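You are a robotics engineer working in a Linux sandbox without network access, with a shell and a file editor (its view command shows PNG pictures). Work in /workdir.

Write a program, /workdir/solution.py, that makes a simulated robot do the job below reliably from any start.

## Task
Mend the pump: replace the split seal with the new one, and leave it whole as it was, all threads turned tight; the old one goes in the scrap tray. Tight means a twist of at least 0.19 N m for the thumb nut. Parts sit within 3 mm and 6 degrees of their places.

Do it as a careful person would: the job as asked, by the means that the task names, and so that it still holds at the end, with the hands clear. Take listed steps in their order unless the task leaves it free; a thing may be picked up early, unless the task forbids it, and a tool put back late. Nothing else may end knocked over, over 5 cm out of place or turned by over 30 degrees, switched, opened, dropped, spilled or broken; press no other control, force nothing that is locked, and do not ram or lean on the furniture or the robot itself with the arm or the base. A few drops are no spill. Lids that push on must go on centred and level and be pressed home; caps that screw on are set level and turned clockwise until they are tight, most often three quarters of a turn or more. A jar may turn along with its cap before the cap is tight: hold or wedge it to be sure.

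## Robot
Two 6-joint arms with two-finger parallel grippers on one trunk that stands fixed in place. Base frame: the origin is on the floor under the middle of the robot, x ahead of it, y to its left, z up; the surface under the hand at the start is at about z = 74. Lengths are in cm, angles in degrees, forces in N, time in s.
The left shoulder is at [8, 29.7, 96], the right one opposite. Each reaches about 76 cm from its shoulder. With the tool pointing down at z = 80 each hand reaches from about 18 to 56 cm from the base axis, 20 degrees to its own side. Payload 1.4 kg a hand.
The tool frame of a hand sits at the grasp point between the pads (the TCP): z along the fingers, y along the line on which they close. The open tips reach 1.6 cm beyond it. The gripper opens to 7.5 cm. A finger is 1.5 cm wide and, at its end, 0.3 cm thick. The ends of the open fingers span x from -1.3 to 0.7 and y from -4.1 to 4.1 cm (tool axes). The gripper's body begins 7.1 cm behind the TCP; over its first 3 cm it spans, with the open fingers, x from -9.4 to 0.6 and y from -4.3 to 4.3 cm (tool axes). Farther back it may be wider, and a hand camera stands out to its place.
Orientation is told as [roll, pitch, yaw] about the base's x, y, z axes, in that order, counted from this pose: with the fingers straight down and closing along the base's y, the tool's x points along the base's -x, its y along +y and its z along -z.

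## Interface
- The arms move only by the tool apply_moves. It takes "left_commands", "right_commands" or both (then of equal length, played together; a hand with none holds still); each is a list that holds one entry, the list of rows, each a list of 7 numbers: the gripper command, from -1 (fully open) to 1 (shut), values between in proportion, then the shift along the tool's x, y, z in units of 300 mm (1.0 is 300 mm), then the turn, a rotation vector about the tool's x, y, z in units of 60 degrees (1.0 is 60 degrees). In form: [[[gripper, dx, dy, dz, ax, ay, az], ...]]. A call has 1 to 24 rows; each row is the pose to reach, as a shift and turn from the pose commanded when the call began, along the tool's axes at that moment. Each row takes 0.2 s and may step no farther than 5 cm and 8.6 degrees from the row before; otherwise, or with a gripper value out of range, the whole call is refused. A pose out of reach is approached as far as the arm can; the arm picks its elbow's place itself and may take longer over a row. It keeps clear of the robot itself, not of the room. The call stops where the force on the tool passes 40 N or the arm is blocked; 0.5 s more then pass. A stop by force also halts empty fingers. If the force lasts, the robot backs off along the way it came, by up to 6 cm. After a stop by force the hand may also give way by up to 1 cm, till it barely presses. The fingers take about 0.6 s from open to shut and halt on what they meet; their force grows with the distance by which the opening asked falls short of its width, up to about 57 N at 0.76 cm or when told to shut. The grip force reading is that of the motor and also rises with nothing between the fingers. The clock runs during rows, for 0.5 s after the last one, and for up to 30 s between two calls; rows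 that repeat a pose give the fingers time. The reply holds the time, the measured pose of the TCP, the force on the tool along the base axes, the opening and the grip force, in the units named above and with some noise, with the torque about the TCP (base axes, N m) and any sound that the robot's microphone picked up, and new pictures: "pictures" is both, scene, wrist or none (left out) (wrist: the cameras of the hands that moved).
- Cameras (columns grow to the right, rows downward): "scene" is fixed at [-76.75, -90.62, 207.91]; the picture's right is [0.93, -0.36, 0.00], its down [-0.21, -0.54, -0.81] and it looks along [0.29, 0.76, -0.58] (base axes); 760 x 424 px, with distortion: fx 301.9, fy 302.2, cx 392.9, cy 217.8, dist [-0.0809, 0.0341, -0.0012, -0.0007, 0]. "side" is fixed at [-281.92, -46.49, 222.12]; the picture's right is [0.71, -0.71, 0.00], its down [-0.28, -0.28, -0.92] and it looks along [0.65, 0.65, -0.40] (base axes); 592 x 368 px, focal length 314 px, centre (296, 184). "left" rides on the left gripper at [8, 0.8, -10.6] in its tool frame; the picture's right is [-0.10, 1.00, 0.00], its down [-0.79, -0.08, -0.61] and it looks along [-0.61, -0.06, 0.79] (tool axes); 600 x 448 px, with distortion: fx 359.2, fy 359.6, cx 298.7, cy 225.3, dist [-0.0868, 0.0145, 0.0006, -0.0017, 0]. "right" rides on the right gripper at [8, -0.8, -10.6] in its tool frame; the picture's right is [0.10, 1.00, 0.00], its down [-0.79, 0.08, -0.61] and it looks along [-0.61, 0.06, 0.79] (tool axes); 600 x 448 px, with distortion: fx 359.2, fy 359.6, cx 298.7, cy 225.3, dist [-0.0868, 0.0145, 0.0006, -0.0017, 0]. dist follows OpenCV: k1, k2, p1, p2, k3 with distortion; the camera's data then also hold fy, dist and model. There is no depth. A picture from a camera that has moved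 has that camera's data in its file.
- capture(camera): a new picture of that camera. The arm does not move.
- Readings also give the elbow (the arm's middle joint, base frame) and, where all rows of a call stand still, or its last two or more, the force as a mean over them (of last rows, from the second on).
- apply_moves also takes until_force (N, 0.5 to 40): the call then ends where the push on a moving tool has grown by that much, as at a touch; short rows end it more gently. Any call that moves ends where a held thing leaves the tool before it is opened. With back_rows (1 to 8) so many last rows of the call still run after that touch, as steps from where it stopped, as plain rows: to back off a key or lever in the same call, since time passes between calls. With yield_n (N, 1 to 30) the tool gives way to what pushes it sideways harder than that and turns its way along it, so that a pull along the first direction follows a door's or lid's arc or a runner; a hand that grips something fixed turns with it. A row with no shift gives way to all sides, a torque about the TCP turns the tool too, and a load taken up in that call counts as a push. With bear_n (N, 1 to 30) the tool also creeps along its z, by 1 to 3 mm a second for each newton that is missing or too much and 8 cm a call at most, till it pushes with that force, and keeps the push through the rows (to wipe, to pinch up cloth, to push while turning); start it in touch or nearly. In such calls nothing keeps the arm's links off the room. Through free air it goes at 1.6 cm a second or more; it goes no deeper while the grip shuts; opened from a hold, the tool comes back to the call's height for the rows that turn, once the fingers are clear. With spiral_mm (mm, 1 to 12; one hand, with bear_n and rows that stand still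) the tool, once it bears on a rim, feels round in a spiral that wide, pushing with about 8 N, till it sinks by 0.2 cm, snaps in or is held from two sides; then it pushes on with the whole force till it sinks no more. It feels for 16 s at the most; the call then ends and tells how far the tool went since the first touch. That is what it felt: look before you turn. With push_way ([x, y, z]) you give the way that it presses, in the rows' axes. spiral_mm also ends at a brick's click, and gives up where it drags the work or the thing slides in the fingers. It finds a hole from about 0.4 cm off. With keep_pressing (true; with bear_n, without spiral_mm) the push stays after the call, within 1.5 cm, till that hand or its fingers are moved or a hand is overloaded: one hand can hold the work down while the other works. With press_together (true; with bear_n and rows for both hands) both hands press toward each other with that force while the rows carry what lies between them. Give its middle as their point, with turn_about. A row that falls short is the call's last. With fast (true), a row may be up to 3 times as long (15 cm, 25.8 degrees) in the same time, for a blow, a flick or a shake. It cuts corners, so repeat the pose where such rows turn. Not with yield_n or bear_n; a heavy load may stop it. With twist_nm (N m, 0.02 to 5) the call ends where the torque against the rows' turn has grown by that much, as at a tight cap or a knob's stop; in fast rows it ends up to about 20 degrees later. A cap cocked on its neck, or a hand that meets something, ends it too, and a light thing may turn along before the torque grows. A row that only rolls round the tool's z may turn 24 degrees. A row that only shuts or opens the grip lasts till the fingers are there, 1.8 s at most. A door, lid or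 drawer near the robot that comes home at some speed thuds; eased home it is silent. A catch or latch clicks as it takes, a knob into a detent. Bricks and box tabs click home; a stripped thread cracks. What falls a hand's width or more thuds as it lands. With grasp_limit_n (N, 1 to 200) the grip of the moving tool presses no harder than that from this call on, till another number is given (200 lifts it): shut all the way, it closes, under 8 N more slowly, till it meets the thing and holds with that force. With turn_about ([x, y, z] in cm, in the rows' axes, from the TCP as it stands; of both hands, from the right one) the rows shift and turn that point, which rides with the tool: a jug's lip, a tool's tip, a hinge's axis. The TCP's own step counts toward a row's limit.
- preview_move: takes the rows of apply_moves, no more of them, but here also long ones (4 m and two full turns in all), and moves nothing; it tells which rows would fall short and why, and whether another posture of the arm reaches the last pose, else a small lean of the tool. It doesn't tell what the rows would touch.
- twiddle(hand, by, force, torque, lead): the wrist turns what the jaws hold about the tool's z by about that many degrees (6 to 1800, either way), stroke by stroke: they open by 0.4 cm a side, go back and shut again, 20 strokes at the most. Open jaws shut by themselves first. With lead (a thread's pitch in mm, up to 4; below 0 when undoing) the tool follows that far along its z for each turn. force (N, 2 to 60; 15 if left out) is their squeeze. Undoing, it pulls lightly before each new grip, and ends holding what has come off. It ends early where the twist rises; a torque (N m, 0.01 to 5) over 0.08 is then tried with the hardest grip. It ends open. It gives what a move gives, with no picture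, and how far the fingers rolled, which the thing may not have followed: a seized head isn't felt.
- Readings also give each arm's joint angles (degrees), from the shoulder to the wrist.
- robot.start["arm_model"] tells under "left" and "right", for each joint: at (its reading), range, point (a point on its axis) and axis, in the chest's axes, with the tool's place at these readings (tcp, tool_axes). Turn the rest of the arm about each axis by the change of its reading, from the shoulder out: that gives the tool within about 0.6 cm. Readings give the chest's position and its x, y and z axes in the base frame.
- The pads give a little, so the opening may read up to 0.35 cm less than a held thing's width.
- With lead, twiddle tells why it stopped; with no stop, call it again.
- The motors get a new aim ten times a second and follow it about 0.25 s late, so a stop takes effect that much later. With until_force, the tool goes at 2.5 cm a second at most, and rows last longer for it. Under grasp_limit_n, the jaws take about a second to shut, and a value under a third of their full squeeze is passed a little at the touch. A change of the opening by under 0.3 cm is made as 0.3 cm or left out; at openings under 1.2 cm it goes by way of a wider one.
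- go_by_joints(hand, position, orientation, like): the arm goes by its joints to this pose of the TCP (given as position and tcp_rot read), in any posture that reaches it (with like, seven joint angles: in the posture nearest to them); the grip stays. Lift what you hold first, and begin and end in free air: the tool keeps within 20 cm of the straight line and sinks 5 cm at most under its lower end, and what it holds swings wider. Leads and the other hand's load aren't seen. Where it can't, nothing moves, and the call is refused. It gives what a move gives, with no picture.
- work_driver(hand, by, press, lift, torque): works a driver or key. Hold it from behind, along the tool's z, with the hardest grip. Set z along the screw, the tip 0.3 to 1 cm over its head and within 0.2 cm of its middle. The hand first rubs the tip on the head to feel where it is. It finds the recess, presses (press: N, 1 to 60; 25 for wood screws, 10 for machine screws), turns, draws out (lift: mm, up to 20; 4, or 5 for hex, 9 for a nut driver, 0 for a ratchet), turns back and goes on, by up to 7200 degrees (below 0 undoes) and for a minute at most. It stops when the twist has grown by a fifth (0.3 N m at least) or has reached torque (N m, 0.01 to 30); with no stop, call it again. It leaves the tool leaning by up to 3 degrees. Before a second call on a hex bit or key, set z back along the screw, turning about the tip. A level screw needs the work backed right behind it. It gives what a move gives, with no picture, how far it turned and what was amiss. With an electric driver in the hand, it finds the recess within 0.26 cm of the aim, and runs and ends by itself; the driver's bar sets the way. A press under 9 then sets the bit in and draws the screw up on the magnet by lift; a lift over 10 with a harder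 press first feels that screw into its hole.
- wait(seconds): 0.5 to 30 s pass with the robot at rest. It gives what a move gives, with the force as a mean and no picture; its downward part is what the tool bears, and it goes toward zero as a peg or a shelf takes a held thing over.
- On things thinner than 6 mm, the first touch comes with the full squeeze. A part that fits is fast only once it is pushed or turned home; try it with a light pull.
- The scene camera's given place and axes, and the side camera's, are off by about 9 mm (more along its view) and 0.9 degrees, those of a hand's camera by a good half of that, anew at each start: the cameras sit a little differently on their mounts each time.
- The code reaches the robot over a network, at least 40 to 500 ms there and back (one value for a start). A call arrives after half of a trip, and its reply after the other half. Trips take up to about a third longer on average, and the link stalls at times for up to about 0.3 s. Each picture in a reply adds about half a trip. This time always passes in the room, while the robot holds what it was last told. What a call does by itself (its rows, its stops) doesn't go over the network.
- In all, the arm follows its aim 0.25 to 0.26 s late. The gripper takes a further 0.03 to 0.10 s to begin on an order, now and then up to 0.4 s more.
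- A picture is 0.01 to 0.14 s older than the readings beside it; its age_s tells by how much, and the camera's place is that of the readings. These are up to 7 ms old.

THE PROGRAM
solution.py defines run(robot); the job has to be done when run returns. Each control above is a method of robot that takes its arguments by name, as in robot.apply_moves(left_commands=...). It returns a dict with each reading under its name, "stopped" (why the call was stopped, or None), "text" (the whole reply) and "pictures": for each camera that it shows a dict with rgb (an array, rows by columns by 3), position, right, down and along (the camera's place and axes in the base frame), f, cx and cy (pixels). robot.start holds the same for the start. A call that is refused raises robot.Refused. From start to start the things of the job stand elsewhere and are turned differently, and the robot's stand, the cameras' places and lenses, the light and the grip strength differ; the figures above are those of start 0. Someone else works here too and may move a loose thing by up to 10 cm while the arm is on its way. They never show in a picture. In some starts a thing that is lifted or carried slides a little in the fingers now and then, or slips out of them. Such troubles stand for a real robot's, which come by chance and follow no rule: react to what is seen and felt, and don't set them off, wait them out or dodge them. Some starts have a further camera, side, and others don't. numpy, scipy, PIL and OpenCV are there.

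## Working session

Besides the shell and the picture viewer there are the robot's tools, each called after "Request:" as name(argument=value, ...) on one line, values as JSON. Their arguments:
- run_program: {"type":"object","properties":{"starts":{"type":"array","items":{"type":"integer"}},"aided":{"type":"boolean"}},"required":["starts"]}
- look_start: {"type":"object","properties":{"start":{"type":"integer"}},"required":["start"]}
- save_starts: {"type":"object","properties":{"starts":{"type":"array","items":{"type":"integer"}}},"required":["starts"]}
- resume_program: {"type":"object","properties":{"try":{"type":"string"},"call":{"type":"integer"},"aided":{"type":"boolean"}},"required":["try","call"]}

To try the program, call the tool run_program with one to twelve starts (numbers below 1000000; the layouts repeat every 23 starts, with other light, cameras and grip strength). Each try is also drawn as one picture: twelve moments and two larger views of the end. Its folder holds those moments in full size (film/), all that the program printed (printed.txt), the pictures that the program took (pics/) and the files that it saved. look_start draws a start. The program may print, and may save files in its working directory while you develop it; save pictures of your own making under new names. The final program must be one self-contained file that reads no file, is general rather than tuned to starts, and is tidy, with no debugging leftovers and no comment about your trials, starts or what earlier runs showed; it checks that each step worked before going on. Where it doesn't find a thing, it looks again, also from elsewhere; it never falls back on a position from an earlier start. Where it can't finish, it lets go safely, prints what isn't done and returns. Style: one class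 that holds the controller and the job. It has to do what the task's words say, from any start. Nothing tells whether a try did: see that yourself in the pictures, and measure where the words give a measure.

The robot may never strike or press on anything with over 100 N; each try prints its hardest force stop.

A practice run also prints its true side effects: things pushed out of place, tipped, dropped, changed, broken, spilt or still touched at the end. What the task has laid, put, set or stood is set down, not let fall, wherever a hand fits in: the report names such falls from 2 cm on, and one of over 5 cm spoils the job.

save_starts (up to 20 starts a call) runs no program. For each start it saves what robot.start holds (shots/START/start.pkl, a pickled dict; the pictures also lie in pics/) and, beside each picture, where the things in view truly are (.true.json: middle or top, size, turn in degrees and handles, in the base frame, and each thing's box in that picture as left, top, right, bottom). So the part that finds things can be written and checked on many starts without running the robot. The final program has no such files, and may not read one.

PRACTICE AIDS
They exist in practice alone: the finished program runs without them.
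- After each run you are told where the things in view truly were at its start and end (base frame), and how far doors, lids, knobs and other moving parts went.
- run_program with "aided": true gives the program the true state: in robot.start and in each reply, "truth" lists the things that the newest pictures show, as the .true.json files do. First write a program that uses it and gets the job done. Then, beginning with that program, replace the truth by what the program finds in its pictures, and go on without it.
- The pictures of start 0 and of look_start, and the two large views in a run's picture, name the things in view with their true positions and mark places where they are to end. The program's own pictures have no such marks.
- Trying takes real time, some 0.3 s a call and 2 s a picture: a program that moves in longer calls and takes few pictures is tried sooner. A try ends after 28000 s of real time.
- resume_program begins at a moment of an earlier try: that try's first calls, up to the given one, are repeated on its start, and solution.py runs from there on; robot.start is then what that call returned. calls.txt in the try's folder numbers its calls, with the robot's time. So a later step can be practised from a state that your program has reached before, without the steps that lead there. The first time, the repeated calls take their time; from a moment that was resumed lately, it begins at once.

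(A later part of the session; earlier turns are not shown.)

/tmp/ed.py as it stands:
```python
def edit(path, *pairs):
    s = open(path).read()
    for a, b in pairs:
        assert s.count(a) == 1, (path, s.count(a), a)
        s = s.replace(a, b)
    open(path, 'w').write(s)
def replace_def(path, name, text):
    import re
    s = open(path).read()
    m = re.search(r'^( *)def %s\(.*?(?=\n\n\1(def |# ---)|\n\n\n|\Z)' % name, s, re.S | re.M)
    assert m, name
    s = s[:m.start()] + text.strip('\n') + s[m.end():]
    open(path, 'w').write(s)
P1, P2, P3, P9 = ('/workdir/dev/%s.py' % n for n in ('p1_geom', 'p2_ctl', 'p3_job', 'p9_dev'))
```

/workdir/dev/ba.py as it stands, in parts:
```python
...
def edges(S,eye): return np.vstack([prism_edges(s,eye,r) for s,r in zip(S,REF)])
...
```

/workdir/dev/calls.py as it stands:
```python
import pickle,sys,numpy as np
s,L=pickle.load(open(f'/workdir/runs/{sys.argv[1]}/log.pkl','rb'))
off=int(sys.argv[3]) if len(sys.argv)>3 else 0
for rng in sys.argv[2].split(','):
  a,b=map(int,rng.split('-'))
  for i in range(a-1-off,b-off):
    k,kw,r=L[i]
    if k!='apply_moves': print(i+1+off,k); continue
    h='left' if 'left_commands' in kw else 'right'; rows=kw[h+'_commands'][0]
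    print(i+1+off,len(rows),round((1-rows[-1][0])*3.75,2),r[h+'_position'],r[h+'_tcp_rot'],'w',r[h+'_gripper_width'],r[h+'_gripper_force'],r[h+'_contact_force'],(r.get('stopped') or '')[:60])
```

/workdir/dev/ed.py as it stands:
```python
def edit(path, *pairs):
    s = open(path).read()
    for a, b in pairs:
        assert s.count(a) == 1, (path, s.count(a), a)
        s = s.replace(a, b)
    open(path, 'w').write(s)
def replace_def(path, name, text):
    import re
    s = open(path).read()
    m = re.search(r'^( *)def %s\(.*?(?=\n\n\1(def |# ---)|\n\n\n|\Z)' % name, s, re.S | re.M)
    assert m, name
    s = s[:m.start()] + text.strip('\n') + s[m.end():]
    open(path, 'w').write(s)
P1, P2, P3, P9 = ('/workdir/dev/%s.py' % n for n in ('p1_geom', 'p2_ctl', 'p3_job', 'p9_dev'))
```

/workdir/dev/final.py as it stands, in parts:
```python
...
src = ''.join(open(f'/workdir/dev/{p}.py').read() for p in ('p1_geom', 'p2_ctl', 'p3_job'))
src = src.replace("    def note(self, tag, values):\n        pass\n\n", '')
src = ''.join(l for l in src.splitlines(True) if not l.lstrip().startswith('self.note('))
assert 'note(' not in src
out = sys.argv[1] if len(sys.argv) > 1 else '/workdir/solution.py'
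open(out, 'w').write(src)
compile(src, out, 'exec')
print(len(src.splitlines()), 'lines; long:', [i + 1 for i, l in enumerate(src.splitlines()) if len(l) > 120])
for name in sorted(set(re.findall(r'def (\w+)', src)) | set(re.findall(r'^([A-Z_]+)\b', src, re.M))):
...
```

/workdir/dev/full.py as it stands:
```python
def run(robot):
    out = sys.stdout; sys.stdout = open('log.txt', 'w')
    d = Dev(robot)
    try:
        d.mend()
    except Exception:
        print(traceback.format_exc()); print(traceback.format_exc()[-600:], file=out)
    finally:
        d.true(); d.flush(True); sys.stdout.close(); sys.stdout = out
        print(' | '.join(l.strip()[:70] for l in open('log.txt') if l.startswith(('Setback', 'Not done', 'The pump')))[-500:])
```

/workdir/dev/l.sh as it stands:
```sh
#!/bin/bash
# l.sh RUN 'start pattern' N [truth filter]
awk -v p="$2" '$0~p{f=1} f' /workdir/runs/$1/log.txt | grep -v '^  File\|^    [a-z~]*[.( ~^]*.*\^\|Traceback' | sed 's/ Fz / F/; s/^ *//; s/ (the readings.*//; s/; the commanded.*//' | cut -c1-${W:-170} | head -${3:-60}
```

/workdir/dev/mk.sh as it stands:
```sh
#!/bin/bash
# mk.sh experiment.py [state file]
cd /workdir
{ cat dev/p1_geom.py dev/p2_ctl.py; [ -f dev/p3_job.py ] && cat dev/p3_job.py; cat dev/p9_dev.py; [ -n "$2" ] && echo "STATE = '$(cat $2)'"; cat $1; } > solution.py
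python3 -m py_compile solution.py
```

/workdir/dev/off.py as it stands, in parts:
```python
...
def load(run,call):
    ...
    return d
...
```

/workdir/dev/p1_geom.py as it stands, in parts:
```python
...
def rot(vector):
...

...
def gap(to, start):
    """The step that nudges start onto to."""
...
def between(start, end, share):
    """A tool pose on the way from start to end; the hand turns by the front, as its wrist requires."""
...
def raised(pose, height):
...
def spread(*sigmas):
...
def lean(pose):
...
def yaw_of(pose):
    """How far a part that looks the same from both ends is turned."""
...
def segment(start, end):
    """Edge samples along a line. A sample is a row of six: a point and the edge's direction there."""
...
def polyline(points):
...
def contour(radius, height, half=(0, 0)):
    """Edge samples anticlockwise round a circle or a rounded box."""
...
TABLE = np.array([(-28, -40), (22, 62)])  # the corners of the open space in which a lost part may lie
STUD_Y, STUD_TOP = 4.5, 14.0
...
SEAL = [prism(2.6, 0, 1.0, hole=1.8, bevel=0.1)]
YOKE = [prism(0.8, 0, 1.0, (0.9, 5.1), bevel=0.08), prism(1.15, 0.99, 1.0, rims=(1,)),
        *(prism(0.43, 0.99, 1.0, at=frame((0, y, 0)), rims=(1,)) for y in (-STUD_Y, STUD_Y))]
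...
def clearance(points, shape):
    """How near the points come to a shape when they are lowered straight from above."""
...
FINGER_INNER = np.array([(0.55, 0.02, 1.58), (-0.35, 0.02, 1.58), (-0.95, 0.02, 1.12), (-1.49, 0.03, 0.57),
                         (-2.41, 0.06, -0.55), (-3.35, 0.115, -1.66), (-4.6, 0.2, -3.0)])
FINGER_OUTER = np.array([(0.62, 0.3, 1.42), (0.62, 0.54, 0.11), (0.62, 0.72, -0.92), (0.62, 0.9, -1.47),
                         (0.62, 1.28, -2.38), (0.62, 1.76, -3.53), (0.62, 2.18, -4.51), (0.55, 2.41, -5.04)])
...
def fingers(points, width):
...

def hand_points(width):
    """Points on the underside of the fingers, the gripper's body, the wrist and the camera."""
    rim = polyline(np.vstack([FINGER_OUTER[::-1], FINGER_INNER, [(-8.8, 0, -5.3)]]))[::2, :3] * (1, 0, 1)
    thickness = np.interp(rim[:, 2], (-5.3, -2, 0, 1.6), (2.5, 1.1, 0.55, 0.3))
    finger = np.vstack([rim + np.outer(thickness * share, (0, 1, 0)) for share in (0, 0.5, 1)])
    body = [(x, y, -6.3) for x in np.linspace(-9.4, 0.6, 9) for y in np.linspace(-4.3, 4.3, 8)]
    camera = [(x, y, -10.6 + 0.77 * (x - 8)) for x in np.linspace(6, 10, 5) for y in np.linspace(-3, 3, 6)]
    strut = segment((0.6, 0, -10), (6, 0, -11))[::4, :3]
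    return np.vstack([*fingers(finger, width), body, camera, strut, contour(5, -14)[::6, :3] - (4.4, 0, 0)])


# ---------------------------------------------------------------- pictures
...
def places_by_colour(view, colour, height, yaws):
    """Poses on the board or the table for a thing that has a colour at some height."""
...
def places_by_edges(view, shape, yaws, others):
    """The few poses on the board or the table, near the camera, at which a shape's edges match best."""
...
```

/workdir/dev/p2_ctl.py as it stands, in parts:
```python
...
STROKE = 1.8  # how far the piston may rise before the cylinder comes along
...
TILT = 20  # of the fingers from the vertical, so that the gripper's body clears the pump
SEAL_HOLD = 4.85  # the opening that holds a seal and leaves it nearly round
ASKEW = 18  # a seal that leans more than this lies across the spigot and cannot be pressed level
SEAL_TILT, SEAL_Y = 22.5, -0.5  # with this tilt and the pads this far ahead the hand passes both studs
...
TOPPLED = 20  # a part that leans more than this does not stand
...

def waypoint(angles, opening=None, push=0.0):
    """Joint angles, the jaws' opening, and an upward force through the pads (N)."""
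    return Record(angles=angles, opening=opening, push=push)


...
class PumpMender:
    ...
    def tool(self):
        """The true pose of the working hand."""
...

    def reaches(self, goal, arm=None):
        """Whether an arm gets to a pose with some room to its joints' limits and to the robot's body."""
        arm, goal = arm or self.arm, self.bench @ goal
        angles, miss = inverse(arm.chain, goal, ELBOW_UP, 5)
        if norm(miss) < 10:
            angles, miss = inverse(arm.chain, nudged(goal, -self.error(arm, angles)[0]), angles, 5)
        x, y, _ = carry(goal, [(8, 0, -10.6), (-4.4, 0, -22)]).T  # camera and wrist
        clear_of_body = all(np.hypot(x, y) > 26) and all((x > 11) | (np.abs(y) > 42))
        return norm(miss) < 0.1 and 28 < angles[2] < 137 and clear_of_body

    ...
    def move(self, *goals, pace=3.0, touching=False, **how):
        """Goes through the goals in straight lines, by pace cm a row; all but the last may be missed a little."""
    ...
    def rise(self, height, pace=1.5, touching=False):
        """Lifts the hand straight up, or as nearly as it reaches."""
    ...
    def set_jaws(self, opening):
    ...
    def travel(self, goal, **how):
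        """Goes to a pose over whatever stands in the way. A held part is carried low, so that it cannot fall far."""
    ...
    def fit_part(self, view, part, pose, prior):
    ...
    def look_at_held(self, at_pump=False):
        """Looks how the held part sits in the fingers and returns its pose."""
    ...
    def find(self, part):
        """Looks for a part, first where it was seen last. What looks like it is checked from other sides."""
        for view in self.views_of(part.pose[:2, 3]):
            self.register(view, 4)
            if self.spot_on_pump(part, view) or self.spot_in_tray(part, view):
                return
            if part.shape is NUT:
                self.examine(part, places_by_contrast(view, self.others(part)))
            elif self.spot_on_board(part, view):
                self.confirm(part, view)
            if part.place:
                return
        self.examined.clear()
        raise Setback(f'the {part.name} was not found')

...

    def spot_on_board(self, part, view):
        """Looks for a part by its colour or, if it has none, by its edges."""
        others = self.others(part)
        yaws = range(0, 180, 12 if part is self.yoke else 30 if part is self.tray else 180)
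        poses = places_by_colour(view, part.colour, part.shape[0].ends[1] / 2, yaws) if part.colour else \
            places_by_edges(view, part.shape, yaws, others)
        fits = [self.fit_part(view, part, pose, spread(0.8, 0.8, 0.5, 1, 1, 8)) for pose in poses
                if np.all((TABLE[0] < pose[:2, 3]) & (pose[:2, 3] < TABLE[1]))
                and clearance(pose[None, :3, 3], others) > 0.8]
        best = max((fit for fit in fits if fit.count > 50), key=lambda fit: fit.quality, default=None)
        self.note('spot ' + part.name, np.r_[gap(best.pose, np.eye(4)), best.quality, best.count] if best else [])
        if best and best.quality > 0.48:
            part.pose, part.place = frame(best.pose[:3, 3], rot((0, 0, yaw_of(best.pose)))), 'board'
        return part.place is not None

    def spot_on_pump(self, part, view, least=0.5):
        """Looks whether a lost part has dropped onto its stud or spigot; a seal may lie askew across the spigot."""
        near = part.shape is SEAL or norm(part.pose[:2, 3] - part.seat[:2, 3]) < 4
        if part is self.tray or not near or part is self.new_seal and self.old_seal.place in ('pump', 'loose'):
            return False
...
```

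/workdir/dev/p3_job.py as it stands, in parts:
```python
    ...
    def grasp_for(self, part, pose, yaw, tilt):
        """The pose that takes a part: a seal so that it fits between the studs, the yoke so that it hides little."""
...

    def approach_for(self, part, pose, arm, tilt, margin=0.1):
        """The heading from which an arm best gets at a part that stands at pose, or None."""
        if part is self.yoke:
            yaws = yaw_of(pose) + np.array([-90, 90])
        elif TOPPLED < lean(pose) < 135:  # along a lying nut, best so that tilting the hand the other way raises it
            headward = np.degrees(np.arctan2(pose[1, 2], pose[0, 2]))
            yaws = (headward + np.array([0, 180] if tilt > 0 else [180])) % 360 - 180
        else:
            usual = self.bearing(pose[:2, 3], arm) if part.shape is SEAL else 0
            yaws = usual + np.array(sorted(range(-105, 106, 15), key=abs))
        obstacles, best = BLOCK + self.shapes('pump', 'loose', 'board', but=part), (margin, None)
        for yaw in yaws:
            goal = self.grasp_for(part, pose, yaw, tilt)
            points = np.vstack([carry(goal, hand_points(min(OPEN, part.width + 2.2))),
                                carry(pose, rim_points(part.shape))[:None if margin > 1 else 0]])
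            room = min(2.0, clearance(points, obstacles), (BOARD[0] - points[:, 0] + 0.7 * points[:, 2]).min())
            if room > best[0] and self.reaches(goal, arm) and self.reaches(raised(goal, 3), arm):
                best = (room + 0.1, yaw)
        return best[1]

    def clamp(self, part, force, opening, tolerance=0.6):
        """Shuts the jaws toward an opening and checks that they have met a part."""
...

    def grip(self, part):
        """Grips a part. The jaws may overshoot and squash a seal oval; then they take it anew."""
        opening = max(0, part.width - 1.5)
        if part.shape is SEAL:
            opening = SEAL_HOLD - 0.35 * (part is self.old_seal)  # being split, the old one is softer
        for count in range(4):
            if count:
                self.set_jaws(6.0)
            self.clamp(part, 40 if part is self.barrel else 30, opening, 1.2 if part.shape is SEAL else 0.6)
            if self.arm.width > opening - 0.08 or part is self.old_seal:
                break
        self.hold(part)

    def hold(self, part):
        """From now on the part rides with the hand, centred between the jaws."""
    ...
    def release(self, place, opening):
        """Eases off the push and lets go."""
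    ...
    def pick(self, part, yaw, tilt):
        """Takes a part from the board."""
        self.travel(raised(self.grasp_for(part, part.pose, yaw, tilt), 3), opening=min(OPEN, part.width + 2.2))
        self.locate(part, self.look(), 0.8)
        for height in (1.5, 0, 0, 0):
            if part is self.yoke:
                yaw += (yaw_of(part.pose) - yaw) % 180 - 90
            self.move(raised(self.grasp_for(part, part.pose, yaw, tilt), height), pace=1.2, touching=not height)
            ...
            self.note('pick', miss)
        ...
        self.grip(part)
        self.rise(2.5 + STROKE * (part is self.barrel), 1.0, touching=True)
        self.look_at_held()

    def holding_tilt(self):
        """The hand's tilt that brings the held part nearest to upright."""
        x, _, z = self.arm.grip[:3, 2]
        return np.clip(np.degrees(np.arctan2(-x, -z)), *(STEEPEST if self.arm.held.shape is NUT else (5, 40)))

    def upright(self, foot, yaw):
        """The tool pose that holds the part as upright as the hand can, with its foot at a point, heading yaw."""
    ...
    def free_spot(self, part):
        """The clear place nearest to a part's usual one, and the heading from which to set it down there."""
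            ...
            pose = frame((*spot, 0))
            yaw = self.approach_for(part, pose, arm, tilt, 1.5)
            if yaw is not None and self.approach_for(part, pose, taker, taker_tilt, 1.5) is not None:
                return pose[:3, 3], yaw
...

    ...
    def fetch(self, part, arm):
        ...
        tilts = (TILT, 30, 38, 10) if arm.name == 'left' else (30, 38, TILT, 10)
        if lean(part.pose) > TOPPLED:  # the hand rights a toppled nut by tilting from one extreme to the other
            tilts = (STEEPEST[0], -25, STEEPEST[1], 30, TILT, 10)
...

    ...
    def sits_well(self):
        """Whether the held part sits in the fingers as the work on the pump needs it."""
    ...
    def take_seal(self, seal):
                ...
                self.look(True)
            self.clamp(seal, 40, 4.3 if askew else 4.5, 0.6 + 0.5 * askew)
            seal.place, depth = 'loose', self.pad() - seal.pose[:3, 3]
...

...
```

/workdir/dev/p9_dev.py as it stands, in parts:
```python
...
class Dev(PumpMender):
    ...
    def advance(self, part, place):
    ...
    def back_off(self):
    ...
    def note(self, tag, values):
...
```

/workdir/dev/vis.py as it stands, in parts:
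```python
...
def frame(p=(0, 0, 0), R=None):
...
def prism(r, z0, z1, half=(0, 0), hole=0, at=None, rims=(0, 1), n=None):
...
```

```bash
cd /workdir; cat > /tmp/e.py <<'E'
exec(open('/workdir/dev/ed.py').read())
edit(P1,
("""YOKE = [prism(0.8""","""# How a seal may come to rest round a stud: flat on the block, or with one side on the spigot.
STUD_RESTS = [frame((x, side * y, z), rot((-side * tilt, 0, 0)))
              for side in (-1, 1) for x in (-0.8, 0, 0.8) for y, z, tilt in ((5.2, 3.2, 0), (3.8, 4.2, 23))]
YOKE = [prism(0.8"""))
edit(P2,
("""    def reaches(self, goal, arm=None):
        \"\"\"Whether an arm gets to a pose with some room to its joints' limits and to the robot's body.\"\"\"
""","""    def reaches(self, goal, arm=None, bend=28):
        \"\"\"Whether an arm gets to a pose with its elbow bent at least that much, and clear of its limits and the body.\"\"\"
""".replace("bent at least that much, and clear of its limits and the body","bent that much or more, clear of its limits and the body")),
("and 28 < angles[2] < 137","and bend < angles[2] < 137"),
)
replace_def(P2,'spot_on_board','''
    def spot_on_board(self, part, view):
        """Looks for a part by its colour or, if it has none, by its edges. A seal may also lie round a stud."""
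        others = self.others(part)
        yaws = range(0, 180, 12 if part is self.yoke else 30 if part is self.tray else 180)
        poses = places_by_colour(view, part.colour, part.shape[0].ends[1] / 2, yaws) if part.colour else \\
            places_by_edges(view, part.shape, yaws, others)
        poses = [pose for pose in poses if np.all((TABLE[0] < pose[:2, 3]) & (pose[:2, 3] < TABLE[1]))
                 and clearance(pose[None, :3, 3], others) > 0.8]
        fits = [self.fit_part(view, part, pose, spread(0.8, 0.8, 0.5, 1, 1, 8)) for pose in poses]
        if part.shape is SEAL:
            fits += [self.fit_part(view, part, pose, spread(0.5, 0.5, 0.2, 3, 3, 1)) for pose in STUD_RESTS]
        best = max((fit for fit in fits if fit.count > 50), key=lambda fit: fit.quality, default=None)
        self.note('spot ' + part.name, np.r_[gap(best.pose, np.eye(4)), best.quality, best.count] if best else [])
        if best and best.quality > 0.48:
            flat = frame(best.pose[:3, 3], rot((0, 0, yaw_of(best.pose))))
            part.pose, part.place = flat if lean(best.pose) < 12 else best.pose, 'board'
        return part.place is not None
''')
edit(P3,
("""    def approach_for(self, part, pose, arm, tilt, margin=0.1):
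        \"\"\"The heading from which an arm best gets at a part that stands at pose, or None.\"\"\"
""","""    def approach_for(self, part, pose, arm, tilt, roomy=False):
        \"\"\"The heading from which an arm best gets at a part at pose, or None; roomy asks for ample space and reach.\"\"\"
"""),
("""but=part), (margin, None)""","""but=part), (1.5 if roomy else 0.1, None)"""),
("""[:None if margin > 1 else 0]])""","""[:None if roomy else 0]])"""),
("""            if room > best[0] and self.reaches(goal, arm) and self.reaches(raised(goal, 3), arm):
""","""            if room > best[0] and all(self.reaches(raised(goal, z), arm, 45 if roomy else 28) for z in (0, 3)):
"""),
("""pose, arm, tilt, 1.5)""","""pose, arm, tilt, roomy=True)"""),
("""taker, taker_tilt, 1.5)""","""taker, taker_tilt, roomy=True)"""),
("""        \"\"\"Takes a part from the board.\"\"\"
""","""        \"\"\"Takes a part from the board, or a seal off the stud round which it lies.\"\"\"
"""),
("""        self.rise(2.5 + STROKE * (part is self.barrel), 1.0, touching=True)
        self.look_at_held()
""","""        self.rise(2.5 + STROKE * (part is self.barrel), 1.0, touching=True)
        if part.pose[2, 3] > 2:
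            for height in (9, 12, STUD_TOP + 1.8):
                shift = (0, np.sign(part.pose[1, 3]) * STUD_Y, height) - self.look_at_held()[:3, 3]
                self.move(frame(shift) @ self.tool(), pace=1, touching=True)
        self.look_at_held()
"""),
)
edit('/workdir/dev/final.py',("""src.replace("    def note(self, tag, values):\\n        pass\\n\\n", '')""","""src.replace("    def note(self, tag, values):\\n        pass\\n\\n", '')
assert not re.search(r'[^\\n]\\n *# -----', src)"""))
s=open(P2).read()
print(repr(s[-60:]), repr(open(P3).read()[:70]))
if not s.endswith('\n'): open(P2,'w').write(s+'\n')
E
python3 /tmp/e.py; python3 dev/final.py /tmp/f.py
cat > /tmp/sp.py <<'E'
exec(open('/workdir/dev/off.py').read())
import copy
for xy in ((49,16),(39,11),(49,11),(44,1),(44,16),(49,6),(49,21),(44,21),(39,6),(44,11)):
    d=load('063_start72',13)
    for a in d.arms.values(): a.sightings=[]; a.chain=a.motors
    d.bench=frame((*xy,74.8)); out=[]
    for part in (*d.nuts,d.yoke,d.barrel,d.old_seal,d.new_seal):
      for name,tilt in ((('left',20),('left',30),('right',30)) if part is d.new_seal else (('left',20),)):
        d.arm=d.arms[name]; d.arm.held=part; part.place='hand'; d.arm.grip=inv(d.grasp_for(part,np.eye(4),-90 if part is d.yoke else 0,tilt))
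        t=time.time()
        try: p,yaw=d.free_spot(part); out.append('%s %d,%d y%d %.0fs'%(part.name[:5],p[0],p[1],yaw,time.time()-t))
        except Setback as e: out.append(str(e))
      part.pose,part.place=frame(p),'board'
    print(xy,' | '.join(out))
    r=[]
    for pose in (STUD_RESTS[k] for k in (0,2,4,3,6,8,10,9)):
        tilts=(42,30,20,10) if lean(pose)>20 else (20,30,38,10)
        r.append(next((f'{a[0]}{t}/{y:.0f}' for a in ('left','right') for t in tilts for y in [d.approach_for(d.new_seal,pose,d.arms[a],t)] if y is not None),None))
    print('      ',r)
E
python3 /tmp/sp.py
```

```text
"e = best.pose, 'loose'\n        return part.place is not None" '\n    def note(self, tag, values):\n        pass\n\n    # ----------------'
1819 lines; long: []
unused __init__
(49, 16) left  -9,27 y0 0s | right -9,21 y-60 0s | yoke 1,17 y-90 0s | cylin -8,13 y0 0s | old s -10,-8 y-18 0s | new s -2,-14 y-64 0s | new s -2,-14 y40 0s | new s -2,-14 y37 0s
       ['l20/-39', 'l20/-84', 'l20/-24', 'l20/-90', 'l20/-42', 'l20/-87', 'l20/34', 'l42/-90']
(39, 11) left  -3,27 y0 0s | right -3,21 y-60 0s | yoke 7,17 y-90 0s | cylin -2,13 y0 0s | old s -6,-10 y-107 0s | new s 4,-14 y-26 0s | new s 4,-14 y-26 0s | new s 4,-14 y36 0s
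       ['l20/-52', 'l20/-81', 'l20/-36', 'l20/-90', 'l20/-38', 'l20/-83', 'l20/-52', 'l42/-90']
(49, 11) left  -9,27 y0 0s | right -9,21 y-60 0s | yoke 1,17 y-90 0s | cylin -8,13 y0 0s | old s -10,-8 y-54 0s | new s -2,-14 y-68 0s | new s -2,-14 y-8 0s | new s -2,-14 y33 0s
       ['l20/-45', 'l20/-89', 'l20/-29', 'l20/-90', 'l20/-33', 'l20/-93', 'l20/-62', 'l42/-90']
(44, 1) left  -6,27 y0 0s | right -6,21 y-60 0s | yoke 4,17 y-90 0s | cylin -5,13 y0 0s | old s -9,-8 y-111 0s | new s -3,-12 y-79 1s | new s -5,-14 y-37 3s | new s -5,-14 y-32 3s
       ['l20/-43', 'l20/-87', 'l20/-41', 'l20/-90', 'l20/-33', 'l20/-92', 'l20/-62', 'l42/-90']
(44, 16) left  -6,27 y0 0s | right -6,21 y-60 0s | yoke 4,17 y-90 0s | cylin -5,13 y0 0s | old s -9,-8 y-112 0s | new s 1,-14 y-50 0s | new s 1,-14 y54 0s | new s 1,-14 y54 0s
       ['l20/-42', 'l20/-87', 'l20/-26', 'l20/-90', 'l20/-43', 'l20/-88', 'l20/-58', 'l42/-90']
(49, 6) left  -9,27 y0 0s | right -9,21 y-60 0s | yoke 1,17 y-90 0s | cylin -8,13 y0 0s | old s -10,-8 y-59 0s | new s -4,-14 y-74 0s | new s -4,-14 y-29 0s | new s -4,-14 y0 0s
       ['l20/-50', 'l20/-79', 'l20/-34', 'l20/-90', 'l20/-39', 'l20/-84', 'l20/-53', 'l42/-90']
(49, 21) left  -9,27 y0 0s | right -9,21 y-60 0s | yoke 1,17 y-90 0s | cylin -8,13 y0 0s | old s -10,-8 y-12 0s | new s -2,-14 y-59 0s | new s -2,-14 y30 0s | new s -2,-14 y42 0s
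       ['l20/-49', 'l20/-78', 'l20/-33', 'l20/90', 'l20/-35', 'l20/-80', 'l20/25', 'l42/-90']
(44, 21) left  -6,27 y0 0s | right -6,21 y-60 0s | yoke 4,17 y-90 0s | cylin -5,13 y0 0s | old s -9,-8 y0 0s | new s 1,-14 y-45 0s | new s 1,-14 y59 0s | new s 1,-14 y58 0s
       ['l20/-51', 'l20/-80', 'l20/-20', 'l20/90', 'l20/-36', 'l20/-81', 'l20/24', 'l42/-90']
(39, 6) left  -3,27 y-30 0s | right -3,21 y-60 0s | yoke 7,17 y-90 0s | cylin -2,13 y0 0s | old s -6,-10 y-111 0s | new s 4,-14 y-30 0s | new s 4,-14 y-30 0s | new s 4,-14 y30 0s
       ['l20/-42', 'l20/-87', 'l20/-41', 'l20/-90', 'l20/-45', 'l20/-90', 'l20/-59', 'l42/-90']
(44, 11) left  -6,27 y0 0s | right -6,21 y-60 0s | yoke 4,17 y-90 0s | cylin -5,13 y0 0s | old s -9,-8 y-57 0s | new s 1,-14 y-40 0s | new s 1,-14 y34 0s | new s 1,-14 y64 0s
       ['l20/-48', 'l20/-77', 'l20/-32', 'l20/-90', 'l20/-35', 'l20/-80', 'l20/-50', 'l42/-90']
```

```bash
cd /workdir; cat > /tmp/e.py <<'E'
exec(open('/workdir/dev/ed.py').read())
replace_def(P1,'hand_points','''
def hand_points(width):
    """Points on the underside of the fingers, the gripper's body, the camera and the wrist; no stud fits between."""
    rim = polyline(np.vstack([FINGER_OUTER[::-1], FINGER_INNER, [(-8.8, 0, -5.3)]]))[::2, :3] * (1, 0, 1)
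    thickness = np.interp(rim[:, 2], (-5.3, -2, 0, 1.6), (2.5, 1.1, 0.55, 0.3))
    finger = np.vstack([rim + np.outer(thickness * share, (0, 1, 0)) for share in (0, 0.5, 1)])
    body = [(x, y, -6.3) for x in np.linspace(-9.4, 0.6, 17) for y in np.linspace(-4.3, 4.3, 15)]
    camera = [(x, y, -10.6 + 0.77 * (x - 8)) for x in np.linspace(6, 10, 8) for y in np.linspace(-3, 3, 11)]
    strut = segment((0.6, 0, -10), (6, 0, -11))[::2, :3]
    return np.vstack([*fingers(finger, width), body, camera, strut, contour(5, -14)[::4, :3] - (4.4, 0, 0)])
''')
edit(P3,
("""        if lean(part.pose) > TOPPLED:  # the hand rights""","""        if on_block(part):  # the gripper's body has to pass the stud
            tilts = (-15, 46, -25, 52)
        elif lean(part.pose) > TOPPLED:  # the hand rights"""),
("        if part.pose[2, 3] > 2:\n","        if on_block(part):\n"))
edit(P2,("""def waypoint(""","""def on_block(part):
    return part.pose[2, 3] > 2.4


def waypoint("""))
E
python3 /tmp/e.py; python3 dev/final.py /tmp/f.py
cat > /tmp/sp2.py <<'E'
exec(open('/workdir/dev/off.py').read())
for xy in ((49,16),(39,11),(44,1),(49,6),(49,21),(44,21),(39,6)):
    d=load('063_start72',313)
    for a in d.arms.values(): a.sightings=[]; a.chain=a.motors
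    d.bench=frame((*xy,74.8)); d.arm.held=None; d.new_seal.place=None
    r=[]
    for pose in (STUD_RESTS[k] for k in (0,2,4,3,6,8,10,9)):
        r.append(','.join([f'{a[0]}{t}/{y:.0f}' for a in ('left','right') for t in (-15,46,-25,52) for y in [d.approach_for(d.new_seal,pose,d.arms[a],t)] if y is not None][:2]))
    print(xy,' | '.join(r))
E
python3 /tmp/sp2.py
```

```text
1825 lines; long: []
unused __init__
(49, 16) l-15/-114,l46/66 | l-15/-99,l46/36 | l-15/-99,l46/66 | r46/90,r52/90 | l-15/48,l46/-72 | l-15/48,l46/-42 | l-15/64,l46/-71 | l46/-90,l52/-90
(39, 11) l-15/-112,l46/38 | l-15/-81,l46/39 | l-15/-81,l-25/-111 | l-15/-90,r46/90 | l-15/37,l46/-83 | l-15/37,l46/-68 | l-15/68,l46/-112 | l46/-90,l52/-90
(44, 1) l-15/-133,l46/32 | l-15/-132,l46/33 | l-15/-146,l52/-101 | r46/90,r52/90 | l-15/42,l46/-33 | l-15/28,l46/-47 | l-15/73,l46/-107 | l46/-90,l52/-90
(49, 6) l-15/-140,l46/25 | l-15/-139,l46/41 | l-15/-139,l-25/-139 | r46/90,r52/90 | l-15/51,l46/-69 | l-15/51,l46/-39 | l-15/67,l46/-113 | l46/-90,l52/-90
(49, 21) l-15/-109,l46/71 | l-15/-93,l46/42 | l-15/-93,l46/72 | l-15/-90,r52/90 | l-15/40,l46/-65 | l-15/55,l46/-35 | l-15/70,l46/-65 | l46/-90,l52/-90
(44, 21) l-15/-111,l46/69 | l-15/-50,l46/40 | l-15/-65,l46/70 | l-15/-90,l-25/-90 | l-15/39,l46/-66 | l-15/39,l46/-51 | l-15/69,l46/-66 | l46/-90,l52/-90
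(39, 6) l-15/-102,l46/33 | l-15/-102,l46/33 | l-15/-101,l-25/-116 | r46/90,r52/90 | l-15/45,l46/-75 | l-15/30,l46/-75 | l-15/61,l46/-119 | l46/-90,l52/-90
```

```bash
cd /workdir; cat > dev/x_stud.py <<'E'
DROPS = [(0, -4.9), (0.3, -3.8), (0, 4.9)]
def _plan(self):
    seal = self.new_seal
    def drop(x, y):
        print('>> DROP', x, y)
        self.travel(self.upright((x, y, STUD_TOP + 1.8), -90)); self.look_at_held(True)
        self.move(self.upright((x, y, STUD_TOP + 1.5), -90)); self.look_at_held(True)
        self.release(None, 6.2); self.back_off()
    def regain():
        for _ in range(15):
            if seal.place == 'pump' or seal.place == 'hand' and self.arm.name == 'left' and self.sits_well(): return
            self.advance(seal, 'pump')
    return [s for p in DROPS for s in (('drop', drop, *p), ('regain', regain))]
Dev.plan = _plan
E
cat dev/full.py >> dev/x_stud.py; dev/mk.sh dev/x_stud.py runs/063_start72/state_313.txt
```

```text
(no output)
```

Request:
resume_program(try="063_start72", call=313, aided=true)

```text
start 72: the program ran to its end; ended at 966 s after 201 calls; force stops 0; side effects: none; picture: runs/064_start72/film.png
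truly, at the start (base frame, cm): new seal middle [52.9, -3.1, 75.3], turned -5.0 degrees; pump cylinder middle [44.0, 1.0, 82.2], turned -90.0 degrees; pump piston middle [44.0, 1.0, 85.0], turned -90.0 degrees; stroke spacer middle [44.0, 1.0, 82.2], turned -90.0 degrees; guide bush middle [44.0, 1.0, 86.0], turned -90.0 degrees; pump yoke middle [44.0, 1.0, 86.9], turned -90.0 degrees; thumb nut middle [44.0, 5.5, 88.2], turned -90.0 degrees; thumb nut middle [44.0, -3.5, 88.2], turned -90.0 degrees; split seal middle [44.0, 1.0, 78.5], turned -90.0 degrees; scrap tray top [53.0, -25.5, 75.2], turned -90.0 degrees; valve block middle [44.0, 1.0, 81.8], turned -90.0 degrees; service board middle [44.0, 1.0, 74.4], turned -90.0 degrees; scrap tray middle [53.0, -25.5, 76.2], turned -90.0 degrees
truly, at the end (base frame, cm): new seal middle [44.0, -3.3, 78.5], turned -23.0 degrees; pump cylinder middle [38.3, 14.1, 78.0], turned -90.0 degrees; pump piston middle [38.4, 14.1, 80.8], turned -90.0 degrees; stroke spacer middle [38.3, 14.1, 78.0], turned -90.0 degrees; guide bush middle [38.4, 14.1, 81.8], turned -89.0 degrees; pump yoke middle [47.8, 18.2, 75.3], turned -90.0 degrees; thumb nut middle [38.0, 27.9, 75.6], turned -112.0 degrees; thumb nut middle [38.0, 22.0, 75.6], turned -171.0 degrees; split seal middle [36.8, -6.7, 75.3], turned 17.0 degrees; scrap tray top [53.0, -25.5, 75.2], turned -90.0 degrees; valve block middle [44.0, 1.0, 81.8], turned -89.0 degrees; service board middle [44.0, 1.0, 74.4], turned -90.0 degrees; orange cloth middle [39.4, -47.4, 76.5], its own corners [[48.0, -44.8, 74.5], [46.2, -51.8, 74.5], [42.8, -51.5, 75.0], [33.3, -39.0, 74.5]], 26% lying open; pump leaflet middle [71.1, -2.4, 87.3], turned -91.0 degrees; scrap tray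 middle [53.0, -25.5, 76.2], turned -90.0 degrees; cloth tray middle [41.0, -47.5, 75.2], turned -90.0 degrees
Traceback (most recent call last):
  File "solution.py", line 1964, in run
    d.mend()
    ~~~~~~^^
  File "solution.py", line 1834, in mend
    self.attempt(*steps[0][1:])
    ~~~~~~~~~~~~^^^^^^^^^^^^^^^
  File "solution.py", line 1898, in attempt
    r = super().attempt(*a); self.done += 1
  File "solution.py", line 1809, in attempt
    self.back_off()
    ~~~~~~~~~~~~~^^
  File "solution.py", line 1906, in back_off
    if self.fails > 5 or self.total > 12: raise RuntimeError('dev limit')
                                          ^^^^^^^^^^^^^^^^^^^^^^^^^^^^^^^
RuntimeError: dev limit

eal slipped out of the fingers. | Setback: stopped in row 4 (left hand): the held thing left the tool; t | Setback: stopped in row 4 (left hand): the held thing left the tool; t | Setback: the new seal slipped out of the fingers. | Setback: stopped in row 2 (left hand): the held thing left the tool; t | Setback: stopped in row 7 (left hand): the held thing left the tool; t | Setback: the new seal slipped out of the fingers. | Setback: stopped in row 4 (left hand): the held thing left the tool; t
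```

```bash
cd /workdir; W=130 dev/l.sh 064_start72 'DROP' 75 | sed 's/; cylin.*//' | uniq
```

```text
>> DROP 0 -4.9
held 0.06 -4.84 16.18 0.09 -0.2 -90.17 0.84 F1.3 w 4.83 v117 r0.51/195
held 0.02 -4.73 15.64 0.59 0.56 -89.91 0.85 F1.3 w 4.83 v118 r0.55/195
[call 318] heard: thud
truth new 0,-4.6,3.7
v119 reg False q 0.37 n 203 step [-0.01 -0.11  0.07 -0.14 -0.04 -0.11]
truth new 0,-4.6,3.7
>> new seal: None -> pump call 323 t 628.3 left
on pump new seal 0.04 -0.15 4.13 21.44 22.35 -0.16 0.07 116 F-1.1 w 7.42 v121 r0.58/672
spot new seal 0.11 -4.77 3.02 -0.12 -0.45 0 0.74 139 F-1.1 w 7.42 v121 r0.58/672
locate new seal -0.03 -4.8 3.03 -0.01 0.03 0 0.76 87 F-1.2 w 7.42 v123 r0.64/379
truth new 0,-4.6,3.7
>> new seal: board -> pump call 329 t 643.9 left
locate new seal -0.03 -4.63 3.14 -0.14 0.03 0 0.77 99 F1.7 w 7.42 v124 r0.55/481
locate new seal -0.04 -4.65 3.11 -0.19 0.15 0 0.65 139 F-0.9 w 7.42 v125 r0.56/463
pick -0.24 0.08 -1.82 F-0.9 w 7.42 v125 r0.56/463
locate new seal -0.05 -4.64 3.07 -0.21 0.21 0 0.59 139 F1.3 w 7.42 v126 r0.51/418
pick 0 0.04 -0.07 F1.3 w 7.42 v126 r0.51/418
held 0.25 -4.76 5.47 -1.66 -0.59 -131.76 0.78 F-1.9 w 5.08 v127 r0.55/445
held 0.07 -4.57 9.1 -1.85 -1.16 -131.63 0.84 F-1.7 w 5.08 v128 r0.61/556
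held 0.87 -5.59 11.6 -0.78 -4.92 -131.78 0.88 F-0.7 w 5.08 v129 r0.60/571
[call 343 stopped: stopped in row 6 (left hand): the held thing left the tool
[call 343] heard: thud
Setback: stopped in row 6 (left hand): the held thing left the tool
truth new 0.2,-4.4,3.7
Setback: the new seal slipped out of the fingers.
truth new 0.2,-4.4,3.7
>> new seal: None -> pump call 351 t 678.3 left
on pump new seal 0.04 0.02 4.1 23.99 22.77 0.21 0.06 117 F-1.3 w 7.49 v134 r0.58/644
spot new seal 0.3 -4.47 3.05 -0.15 -0.47 0 0.74 139 F-1.3 w 7.49 v134 r0.58/644
locate new seal 0.23 -4.61 3.01 -0.01 -0.03 0 0.77 84 F-2.4 w 7.49 v136 r0.60/411
truth new 0.2,-4.4,3.7
>> new seal: board -> pump call 357 t 694.5 left
locate new seal 0.19 -4.36 3.16 -0.12 -0.04 -0.07 0.81 98 F1.3 w 7.49 v137 r0.57/521
locate new seal 0.2 -4.37 3.14 -0.22 0.14 -0.08 0.65 140 F-0.6 w 7.49 v138 r0.55/475
pick -0.01 -0.09 -1.43 F-0.6 w 7.49 v138 r0.55/475
locate new seal 0.19 -4.36 3.11 -0.19 0.07 -0.08 0.64 139 F1.3 w 7.49 v139 r0.50/444
pick -0.06 -0.03 -0.1 F1.3 w 7.49 v139 r0.50/444
held 0.38 -4.53 6.1 -2.59 -1.38 -131.62 0.81 F-1.8 w 5.11 v140 r0.55/466
held 0.11 -4.45 9.26 -2.03 -1.5 -131.64 0.86 F-2.1 w 5.11 v141 r0.57/574
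held 0.67 -5.13 12.1 -0.84 -4.01 -131.67 0.89 F0.0 w 5.11 v142 r0.57/589
[call 371 stopped: stopped in row 4 (left hand): the held thing left the tool
Setback: stopped in row 4 (left hand): the held thing left the tool
truth new 0.2,-4.5,16 t4
v144 reg False q 0.36 n 552 step [-0.07  0.02  0.    0.11 -0.01 -0.24]
held 0.44 -4.63 16.95 2 -7.12 -132.61 0.88 F1.0 w 4.69 v144 X0.36/552
sits 5 0.25 -0.02 1.31 F1.0 w 4.69 v144 X0.36/552
truth new 0.3,-4.6,17.4 t5
>> new seal: hand -> pump call 374 t 716.9 left
sits 5 0.25 -0.02 1.31 F1.0 w 4.69 v144 X0.36/552
held -11.44 -13.96 2.79 -26.61 -6.77 -146.66 0.9 F1.1 w 4.69 v145 X0.00/0
truth new -10.4,-14.6,0.5
>> new seal: None -> pump call 382 t 741.2 left
on pump new seal 0 0 3.2 0 0 0 0 0 F2.2 w 7.49 v146 X0.53/111
spot new seal -10.56 -14.67 -0.09 0.15 -0.02 0 0.9 145 F2.2 w 7.49 v146 X0.53/111
locate new seal -10.41 -14.6 -0.15 0 0 0 0.88 138 F0.7 w 7.49 v149 r0.61/231
truth new -10.4,-14.6,0.5
>> new seal: board -> pump call 390 t 754.6 left
locate new seal -10.6 -14.75 0.01 0.1 0.22 0 0.86 144 F-0.6 w 7.49 v150 X0.31/47
locate new seal -10.56 -14.74 -0.01 0.1 0.06 0 0.86 143 F0.1 w 7.49 v151 X0.23/12
pick -0.2 -0.16 -1.3 F0.1 w 7.49 v151 X0.23/12
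locate new seal -10.64 -14.72 0.01 0.2 0.2 0 0.85 142 F1.5 w 7.46 v152 X0.00/0
pick -0.19 0.14 -0.03 F1.5 w 7.46 v152 X0.00/0
held -9.91 -14.7 2.75 -0.25 0.69 -72.95 0.83 F-2.5 w 4.76 v153 X0.42/26
sits 21.64 1.09 -0.03 1.31 F-2.5 w 4.76 v153 X0.42/26
truth new -9.9,-14.7,3
>> new seal: hand -> pump call 405 t 777.9 left
sits 21.64 1.09 -0.03 1.31 F-2.5 w 4.76 v153 X0.42/26
held -2.64 -14.09 4.32 -0.08 -1.41 -66.31 0.84 F-1.8 w 4.76 v154 X0.72/36
locate new seal -3.01 -14.22 0.01 0.11 0.12 -66.47 0.88 146 F-1.7 w 6.65 v155 X0.60/17
truth new -2.9,-14.2,0.5
>> new seal: board -> pump call 412 t 789.6 left
locate new seal -2.87 -14.02 -0.1 0.14 0.19 -66.47 0.88 144 F1.3 w 7.24 v156 X0.59/85
locate new seal -2.86 -14.05 -0.09 0.05 0.22 -66.47 0.86 143 F1.4 w 7.24 v157 X0.49/100
```

```bash
cd /workdir; W=110 dev/l.sh 064_start72 'DROP 0.3' 120 | sed 's/; cylin.*//' | uniq | grep -v 'locate\|on pump\|^pick\|^v1\|^\[call' | head -50; python3 - <<'E'
import pickle,numpy as np
np.set_printoptions(precision=2,suppress=True,linewidth=200)
s,L=pickle.load(open('/workdir/runs/064_start72/log.pkl','rb'))
for i in range(333-314,344-314):
    k,kw,r=L[i]
    if k=='apply_moves': print(i+314,np.array(r['left_joint angles'])[[0,1,3,4,5,6]],r['left_gripper_width'],r['left_gripper_force'],r['left_contact_force'])
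E
```

```text
>> DROP 0.3 -3.8
held 0.5 -4.25 16.77 0.13 -1.36 -90.04 0.82 F2.7 w 4.87 v161 r0.55/186
held 0.17 -3.82 15.05 0.55 0.93 -89.67 0.84 F0.4 w 4.87 v162 r0.56/206
truth new 0,-4.3,3.7
>> new seal: None -> pump call 431 t 815.5 left
spot new seal 0.1 -4.46 2.99 -0.24 -0.39 0 0.75 138 F0.4 w 7.38 v164 r0.58/690
truth new 0,-4.3,3.7
>> new seal: board -> pump call 437 t 833.8 left
held -0.01 -4.38 6.02 -2.28 -1.43 -131.92 0.83 F-1.9 w 5.04 v171 r0.59/463
held 0.14 -4.58 9.33 -1.88 -1.69 -132.12 0.84 F-1.3 w 5.04 v172 r0.58/566
held 0.43 -4.9 12.38 -0.74 -3.08 -132.34 0.88 F-2.1 w 5.04 v173 r0.56/601
Setback: stopped in row 4 (left hand): the held thing left the tool
truth new 0.7,-5.4,3.8 t8
Setback: the new seal slipped out of the fingers.
truth new 0.7,-5.3,3.7
>> new seal: None -> pump call 461 t 868.5 left
spot new seal 0.71 -5.41 3.11 -0.02 -0.91 0 0.78 139 F-2.4 w 7.46 v178 r0.58/615
truth new 0.7,-5.3,3.7
>> new seal: board -> pump call 467 t 884.4 left
held 0.9 -5.46 5.9 -1.43 -0.25 -147.1 0.81 F-1.0 w 5.08 v186 r0.53/529
Setback: stopped in row 2 (left hand): the held thing left the tool
truth new 0.8,-4.9,7.6 t2
Setback: stopped in row 7 (left hand): the held thing left the tool
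truth new 0.6,-4.8,3.7
Setback: the new seal slipped out of the fingers.
truth new 0.6,-4.8,3.7
>> new seal: None -> pump call 494 t 926.1 left
spot new seal 0.73 -4.89 3.07 -0.06 -1.02 0 0.73 139 F1.3 w 7.49 v190 r0.59/661
truth new 0.6,-4.8,3.7
>> new seal: board -> pump call 500 t 944.5 left
held 0.11 -4.22 5.27 -2.12 0.52 -131.87 0.82 F-0.2 w 5.11 v196 r0.50/451
held 0.31 -4.51 9.13 -1.63 -0.86 -132.2 0.85 F-0.5 w 5.11 v197 r0.53/560
held 0.59 -5.19 12.29 -0.08 -4.95 -132.97 0.89 F-1.1 w 5.11 v198 r0.56/603
Setback: stopped in row 4 (left hand): the held thing left the tool
d.mend()
self.attempt(*steps[0][1:])
r = super().attempt(*a); self.done += 1
self.back_off()
if self.fails > 5 or self.total > 12: raise RuntimeError('dev limit')
RuntimeError: dev limit

truth new 0,-4.3,3.7
334 [ 52.8  67.1  45.1  68.1 105.3 -78.2] 7.42 0.0 [0.5, -1.2, 1.3]
336 [ 52.8  66.9  44.4  68.4 105.4 -78.1] 5.08 26.8 [2.7, -3.1, 1.4]
337 [ 52.5  65.9  41.   72.9 105.6 -78.2] 5.08 27.1 [-1.5, 0.5, -1.9]
339 [ 52.6  63.5  37.2  78.6 105.6 -77.9] 5.08 26.6 [-0.7, -0.2, -1.7]
341 [ 52.5  66.8  25.   84.8 105.6 -77.9] 5.08 26.5 [2.7, -2.9, -0.7]
343 [ 52.6  58.5  31.4  85.3 105.9 -78.2] 4.9 0.1 [-1.1, 2.2, -1.4]
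```

```bash
cd /workdir; cat > /tmp/e.py <<'E'
exec(open('/workdir/dev/ed.py').read())
edit(P2,("""def on_block(part):
    return part.pose[2, 3] > 2.4
""","""def on_block(pose):
    return pose[2, 3] > 2.4
"""))
edit(P3,
("""        if on_block(part):  # the gripper's body has to pass the stud
            tilts = (-15, 46, -25, 52)""","""        if on_block(part.pose):  # the gripper's body has to pass the stud
            tilts = (46, 52, -15)"""),
("        if on_block(part):\n","        if on_block(part.pose):\n"),
("""            if room > best[0] and all(self.reaches(raised(goal, z), arm, 45 if roomy else 28) for z in (0, 3)):
""","""            way = goal, raised(goal, 12 if on_block(pose) else 3)
            if room > best[0] and all(self.reaches(end, arm, 45 if roomy else 28) for end in way):
"""))
replace_def(P3,'grip','''
    def grip(self, part):
        """Grips a part. The jaws may overshoot and squash the new seal oval; then they take it anew."""
        keep_round = part is self.new_seal and not on_block(part.pose)
        opening = SEAL_HOLD if keep_round else SEAL_SQUEEZE if part.shape is SEAL else max(0, part.width - 1.5)
        for count in range(4):
            if count:
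                self.set_jaws(6.0)
            self.clamp(part, 40 if part is self.barrel else 30, opening, 1.2 if part.shape is SEAL else 0.6)
            if self.arm.width > opening - 0.08 or not keep_round:
                break
        self.hold(part)
''')
edit(P2,("""SEAL_HOLD = 4.85  # the opening that holds a seal and leaves it nearly round
""","""SEAL_HOLD, SEAL_SQUEEZE = 4.85, 4.5  # the openings that hold a seal nearly round, and that hold it firmly
"""))
edit(P3,("4.3 if askew else 4.5, 0.6","SEAL_SQUEEZE - 0.2 * askew, 0.6"))
E
python3 /tmp/e.py; python3 dev/final.py /tmp/f.py; sed -i 's/(-15,46,-25,52)/(46,52,-15)/' /tmp/sp2.py; python3 /tmp/sp2.py; dev/mk.sh dev/x_stud.py runs/063_start72/state_313.txt
```

```text
1825 lines; long: []
unused __init__
(49, 16) l46/36,l52/-54 | l46/36,l52/-54 | l52/-99,l-15/-129 | r46/90,r52/90 | l46/-72,l52/-72 | l46/-42,l52/-42 | l46/-71,l52/-41 | l46/-90,l52/-90
(39, 11) l46/38,l52/-82 | l46/39,l52/-66 | l52/-96,l-15/-111 | r46/90,r52/90 | l46/-83,l52/-83 | l46/-68,l52/-83 | l46/-112,l52/-82 | l46/-90,l52/-90
(44, 1) l46/32,l52/-58 | l46/33,l52/-57 | l52/-101,r46/109 | r46/90,r52/90 | l46/-33,l52/-33 | l46/-47,l52/-47 | l46/-107,l52/-62 | l46/-90,l52/-90
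(49, 6) l46/25,l52/-65 | l46/41,l52/-49 | l52/-94,r46/65 | r46/90,r52/90 | l46/-69,l52/-69 | l46/-39,l52/-39 | l46/-68,l52/-68 | l46/-90,l52/-90
(49, 21) l46/26,l52/-64 | l46/42,l52/-48 | l52/42,l-15/-108 |  | l46/-65,l52/-65 | l46/-35,l52/-35 | l46/-65,l52/-65 | l46/-90,l52/-90
(44, 21) l46/69,l52/-66 | l46/40,l52/-65 | l46/70,l52/-95 | l-15/-90,r46/90 | l46/-66,l52/-66 | l46/-51,l52/-51 | l46/-66,l52/-66 | l46/-90,l52/-90
(39, 6) l46/33,l52/-57 | l46/33,l52/-57 | l52/-101,l-15/-131 | r46/90,r52/90 | l46/-75,l52/-75 | l46/-75,l52/-75 | l46/-119,l52/-74 | l46/-90,l52/-90
```

Request:
resume_program(try="063_start72", call=313, aided=true)

```text
start 72: the program ran to its end; ended at 814 s after 99 calls; force stops 0; side effects: pmp block is still touched; picture: runs/065_start72/film.png
truly, at the start (base frame, cm): new seal middle [52.9, -3.1, 75.3], turned -5.0 degrees; pump cylinder middle [44.0, 1.0, 82.2], turned -90.0 degrees; pump piston middle [44.0, 1.0, 85.0], turned -90.0 degrees; stroke spacer middle [44.0, 1.0, 82.2], turned -90.0 degrees; guide bush middle [44.0, 1.0, 86.0], turned -90.0 degrees; pump yoke middle [44.0, 1.0, 86.9], turned -90.0 degrees; thumb nut middle [44.0, 5.5, 88.2], turned -90.0 degrees; thumb nut middle [44.0, -3.5, 88.2], turned -90.0 degrees; split seal middle [44.0, 1.0, 78.5], turned -90.0 degrees; scrap tray top [53.0, -25.5, 75.2], turned -90.0 degrees; valve block middle [44.0, 1.0, 81.8], turned -90.0 degrees; service board middle [44.0, 1.0, 74.4], turned -90.0 degrees; scrap tray middle [53.0, -25.5, 76.2], turned -90.0 degrees
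truly, at the end (base frame, cm): new seal middle [44.0, -3.6, 78.5], turned -15.0 degrees; pump yoke middle [47.8, 18.2, 75.3], turned -90.0 degrees; split seal middle [36.8, -6.7, 75.3], turned 17.0 degrees; scrap tray top [53.0, -25.5, 75.2], turned -90.0 degrees; valve block middle [44.0, 1.0, 81.8], turned -90.0 degrees; service board middle [44.0, 1.0, 74.4], turned -90.0 degrees; scrap tray middle [53.0, -25.5, 76.2], turned -90.0 degrees; pump leaflet middle [71.1, -2.4, 87.3], turned -91.0 degrees; orange cloth middle [39.4, -47.4, 76.5], its own corners [[48.0, -44.8, 74.5], [46.2, -51.8, 74.5], [42.8, -51.5, 75.0], [33.3, -39.0, 74.5]], 26% lying open; cloth tray middle [41.0, -47.5, 75.2], turned -90.0 degrees
Traceback (most recent call last):
  File "solution.py", line 1964, in run
    d.mend()
    ~~~~~~^^
  File "solution.py", line 1834, in mend
    self.attempt(*steps[0][1:])
    ~~~~~~~~~~~~^^^^^^^^^^^^^^^
  File "solution.py", line 1898, in attempt
    r = super().attempt(*a); self.done += 1
  File "solution.py", line 1809, in attempt
    self.back_off()
    ~~~~~~~~~~~~~^^
  File "solution.py", line 1906, in back_off
    if self.fails > 5 or self.total > 12: raise RuntimeError('dev limit')
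                                          ^^^^^^^^^^^^^^^^^^^^^^^^^^^^^^^
RuntimeError: dev limit

Setback: the new seal is not where it was. | Setback: the new seal is not where it was. | Setback: the new seal is not where it was. | Setback: the new seal is not where it was. | Setback: the new seal is not where it was. | Setback: the new seal is not where it was.
```

```bash
cd /workdir; W=130 dev/l.sh 065_start72 'board -> pump' 8 | sed 's/; cylin.*//' | uniq; python3 dev/show.py 065_start72 3 0.6 all 124 125 126; python3 dev/calls.py 065_start72 330-335 313
```

```text
>> new seal: board -> pump call 329 t 644.2 left
locate new seal -0.04 -4.85 3.14 0.02 -0.28 -0.01 0.75 43 F1.6 w 7.42 v124 r0.48/196
locate new seal -0.13 -4.73 3.25 -0.11 -0.06 -0.01 0 20 F1.8 w 7.42 v125 r0.39/214
Setback: the new seal is not where it was.
truth new 0,-4.6,3.7; yoke 3.8,17.2,0.5 y-90; split -7.2,-7.7,0.5; block 0,0,7 y-90
truth new 0,-4.6,3.7
>> new seal: None -> pump call 338 t 660.1 left
on pump new seal 0.03 -0.09 4.11 22.17 22.6 -0.07 0.06 116 F-2.2 w 7.42 v128 r0.57/679
330 12 7.3 [43.69, -3.56, 82.96] [2.2, -53.4, -87.8] w 7.42 0.0 [0.0, -0.1, 1.6] 
331 capture
332 3 7.3 [43.63, -3.65, 81.29] [2.4, -53.1, -87.7] w 7.42 0.0 [-1.7, 1.6, 1.8] 
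333 capture
334 2 7.5 [43.7, -3.6, 81.34] [2.5, -53.1, -87.7] w 7.42 0.0 [0.1, -0.2, 0.1] 
335 10 7.5 [43.8, -3.53, 93.66] [2.5, -53.0, -87.8] w 7.42 0.0 [-0.8, 0.9, -2.9] 
```

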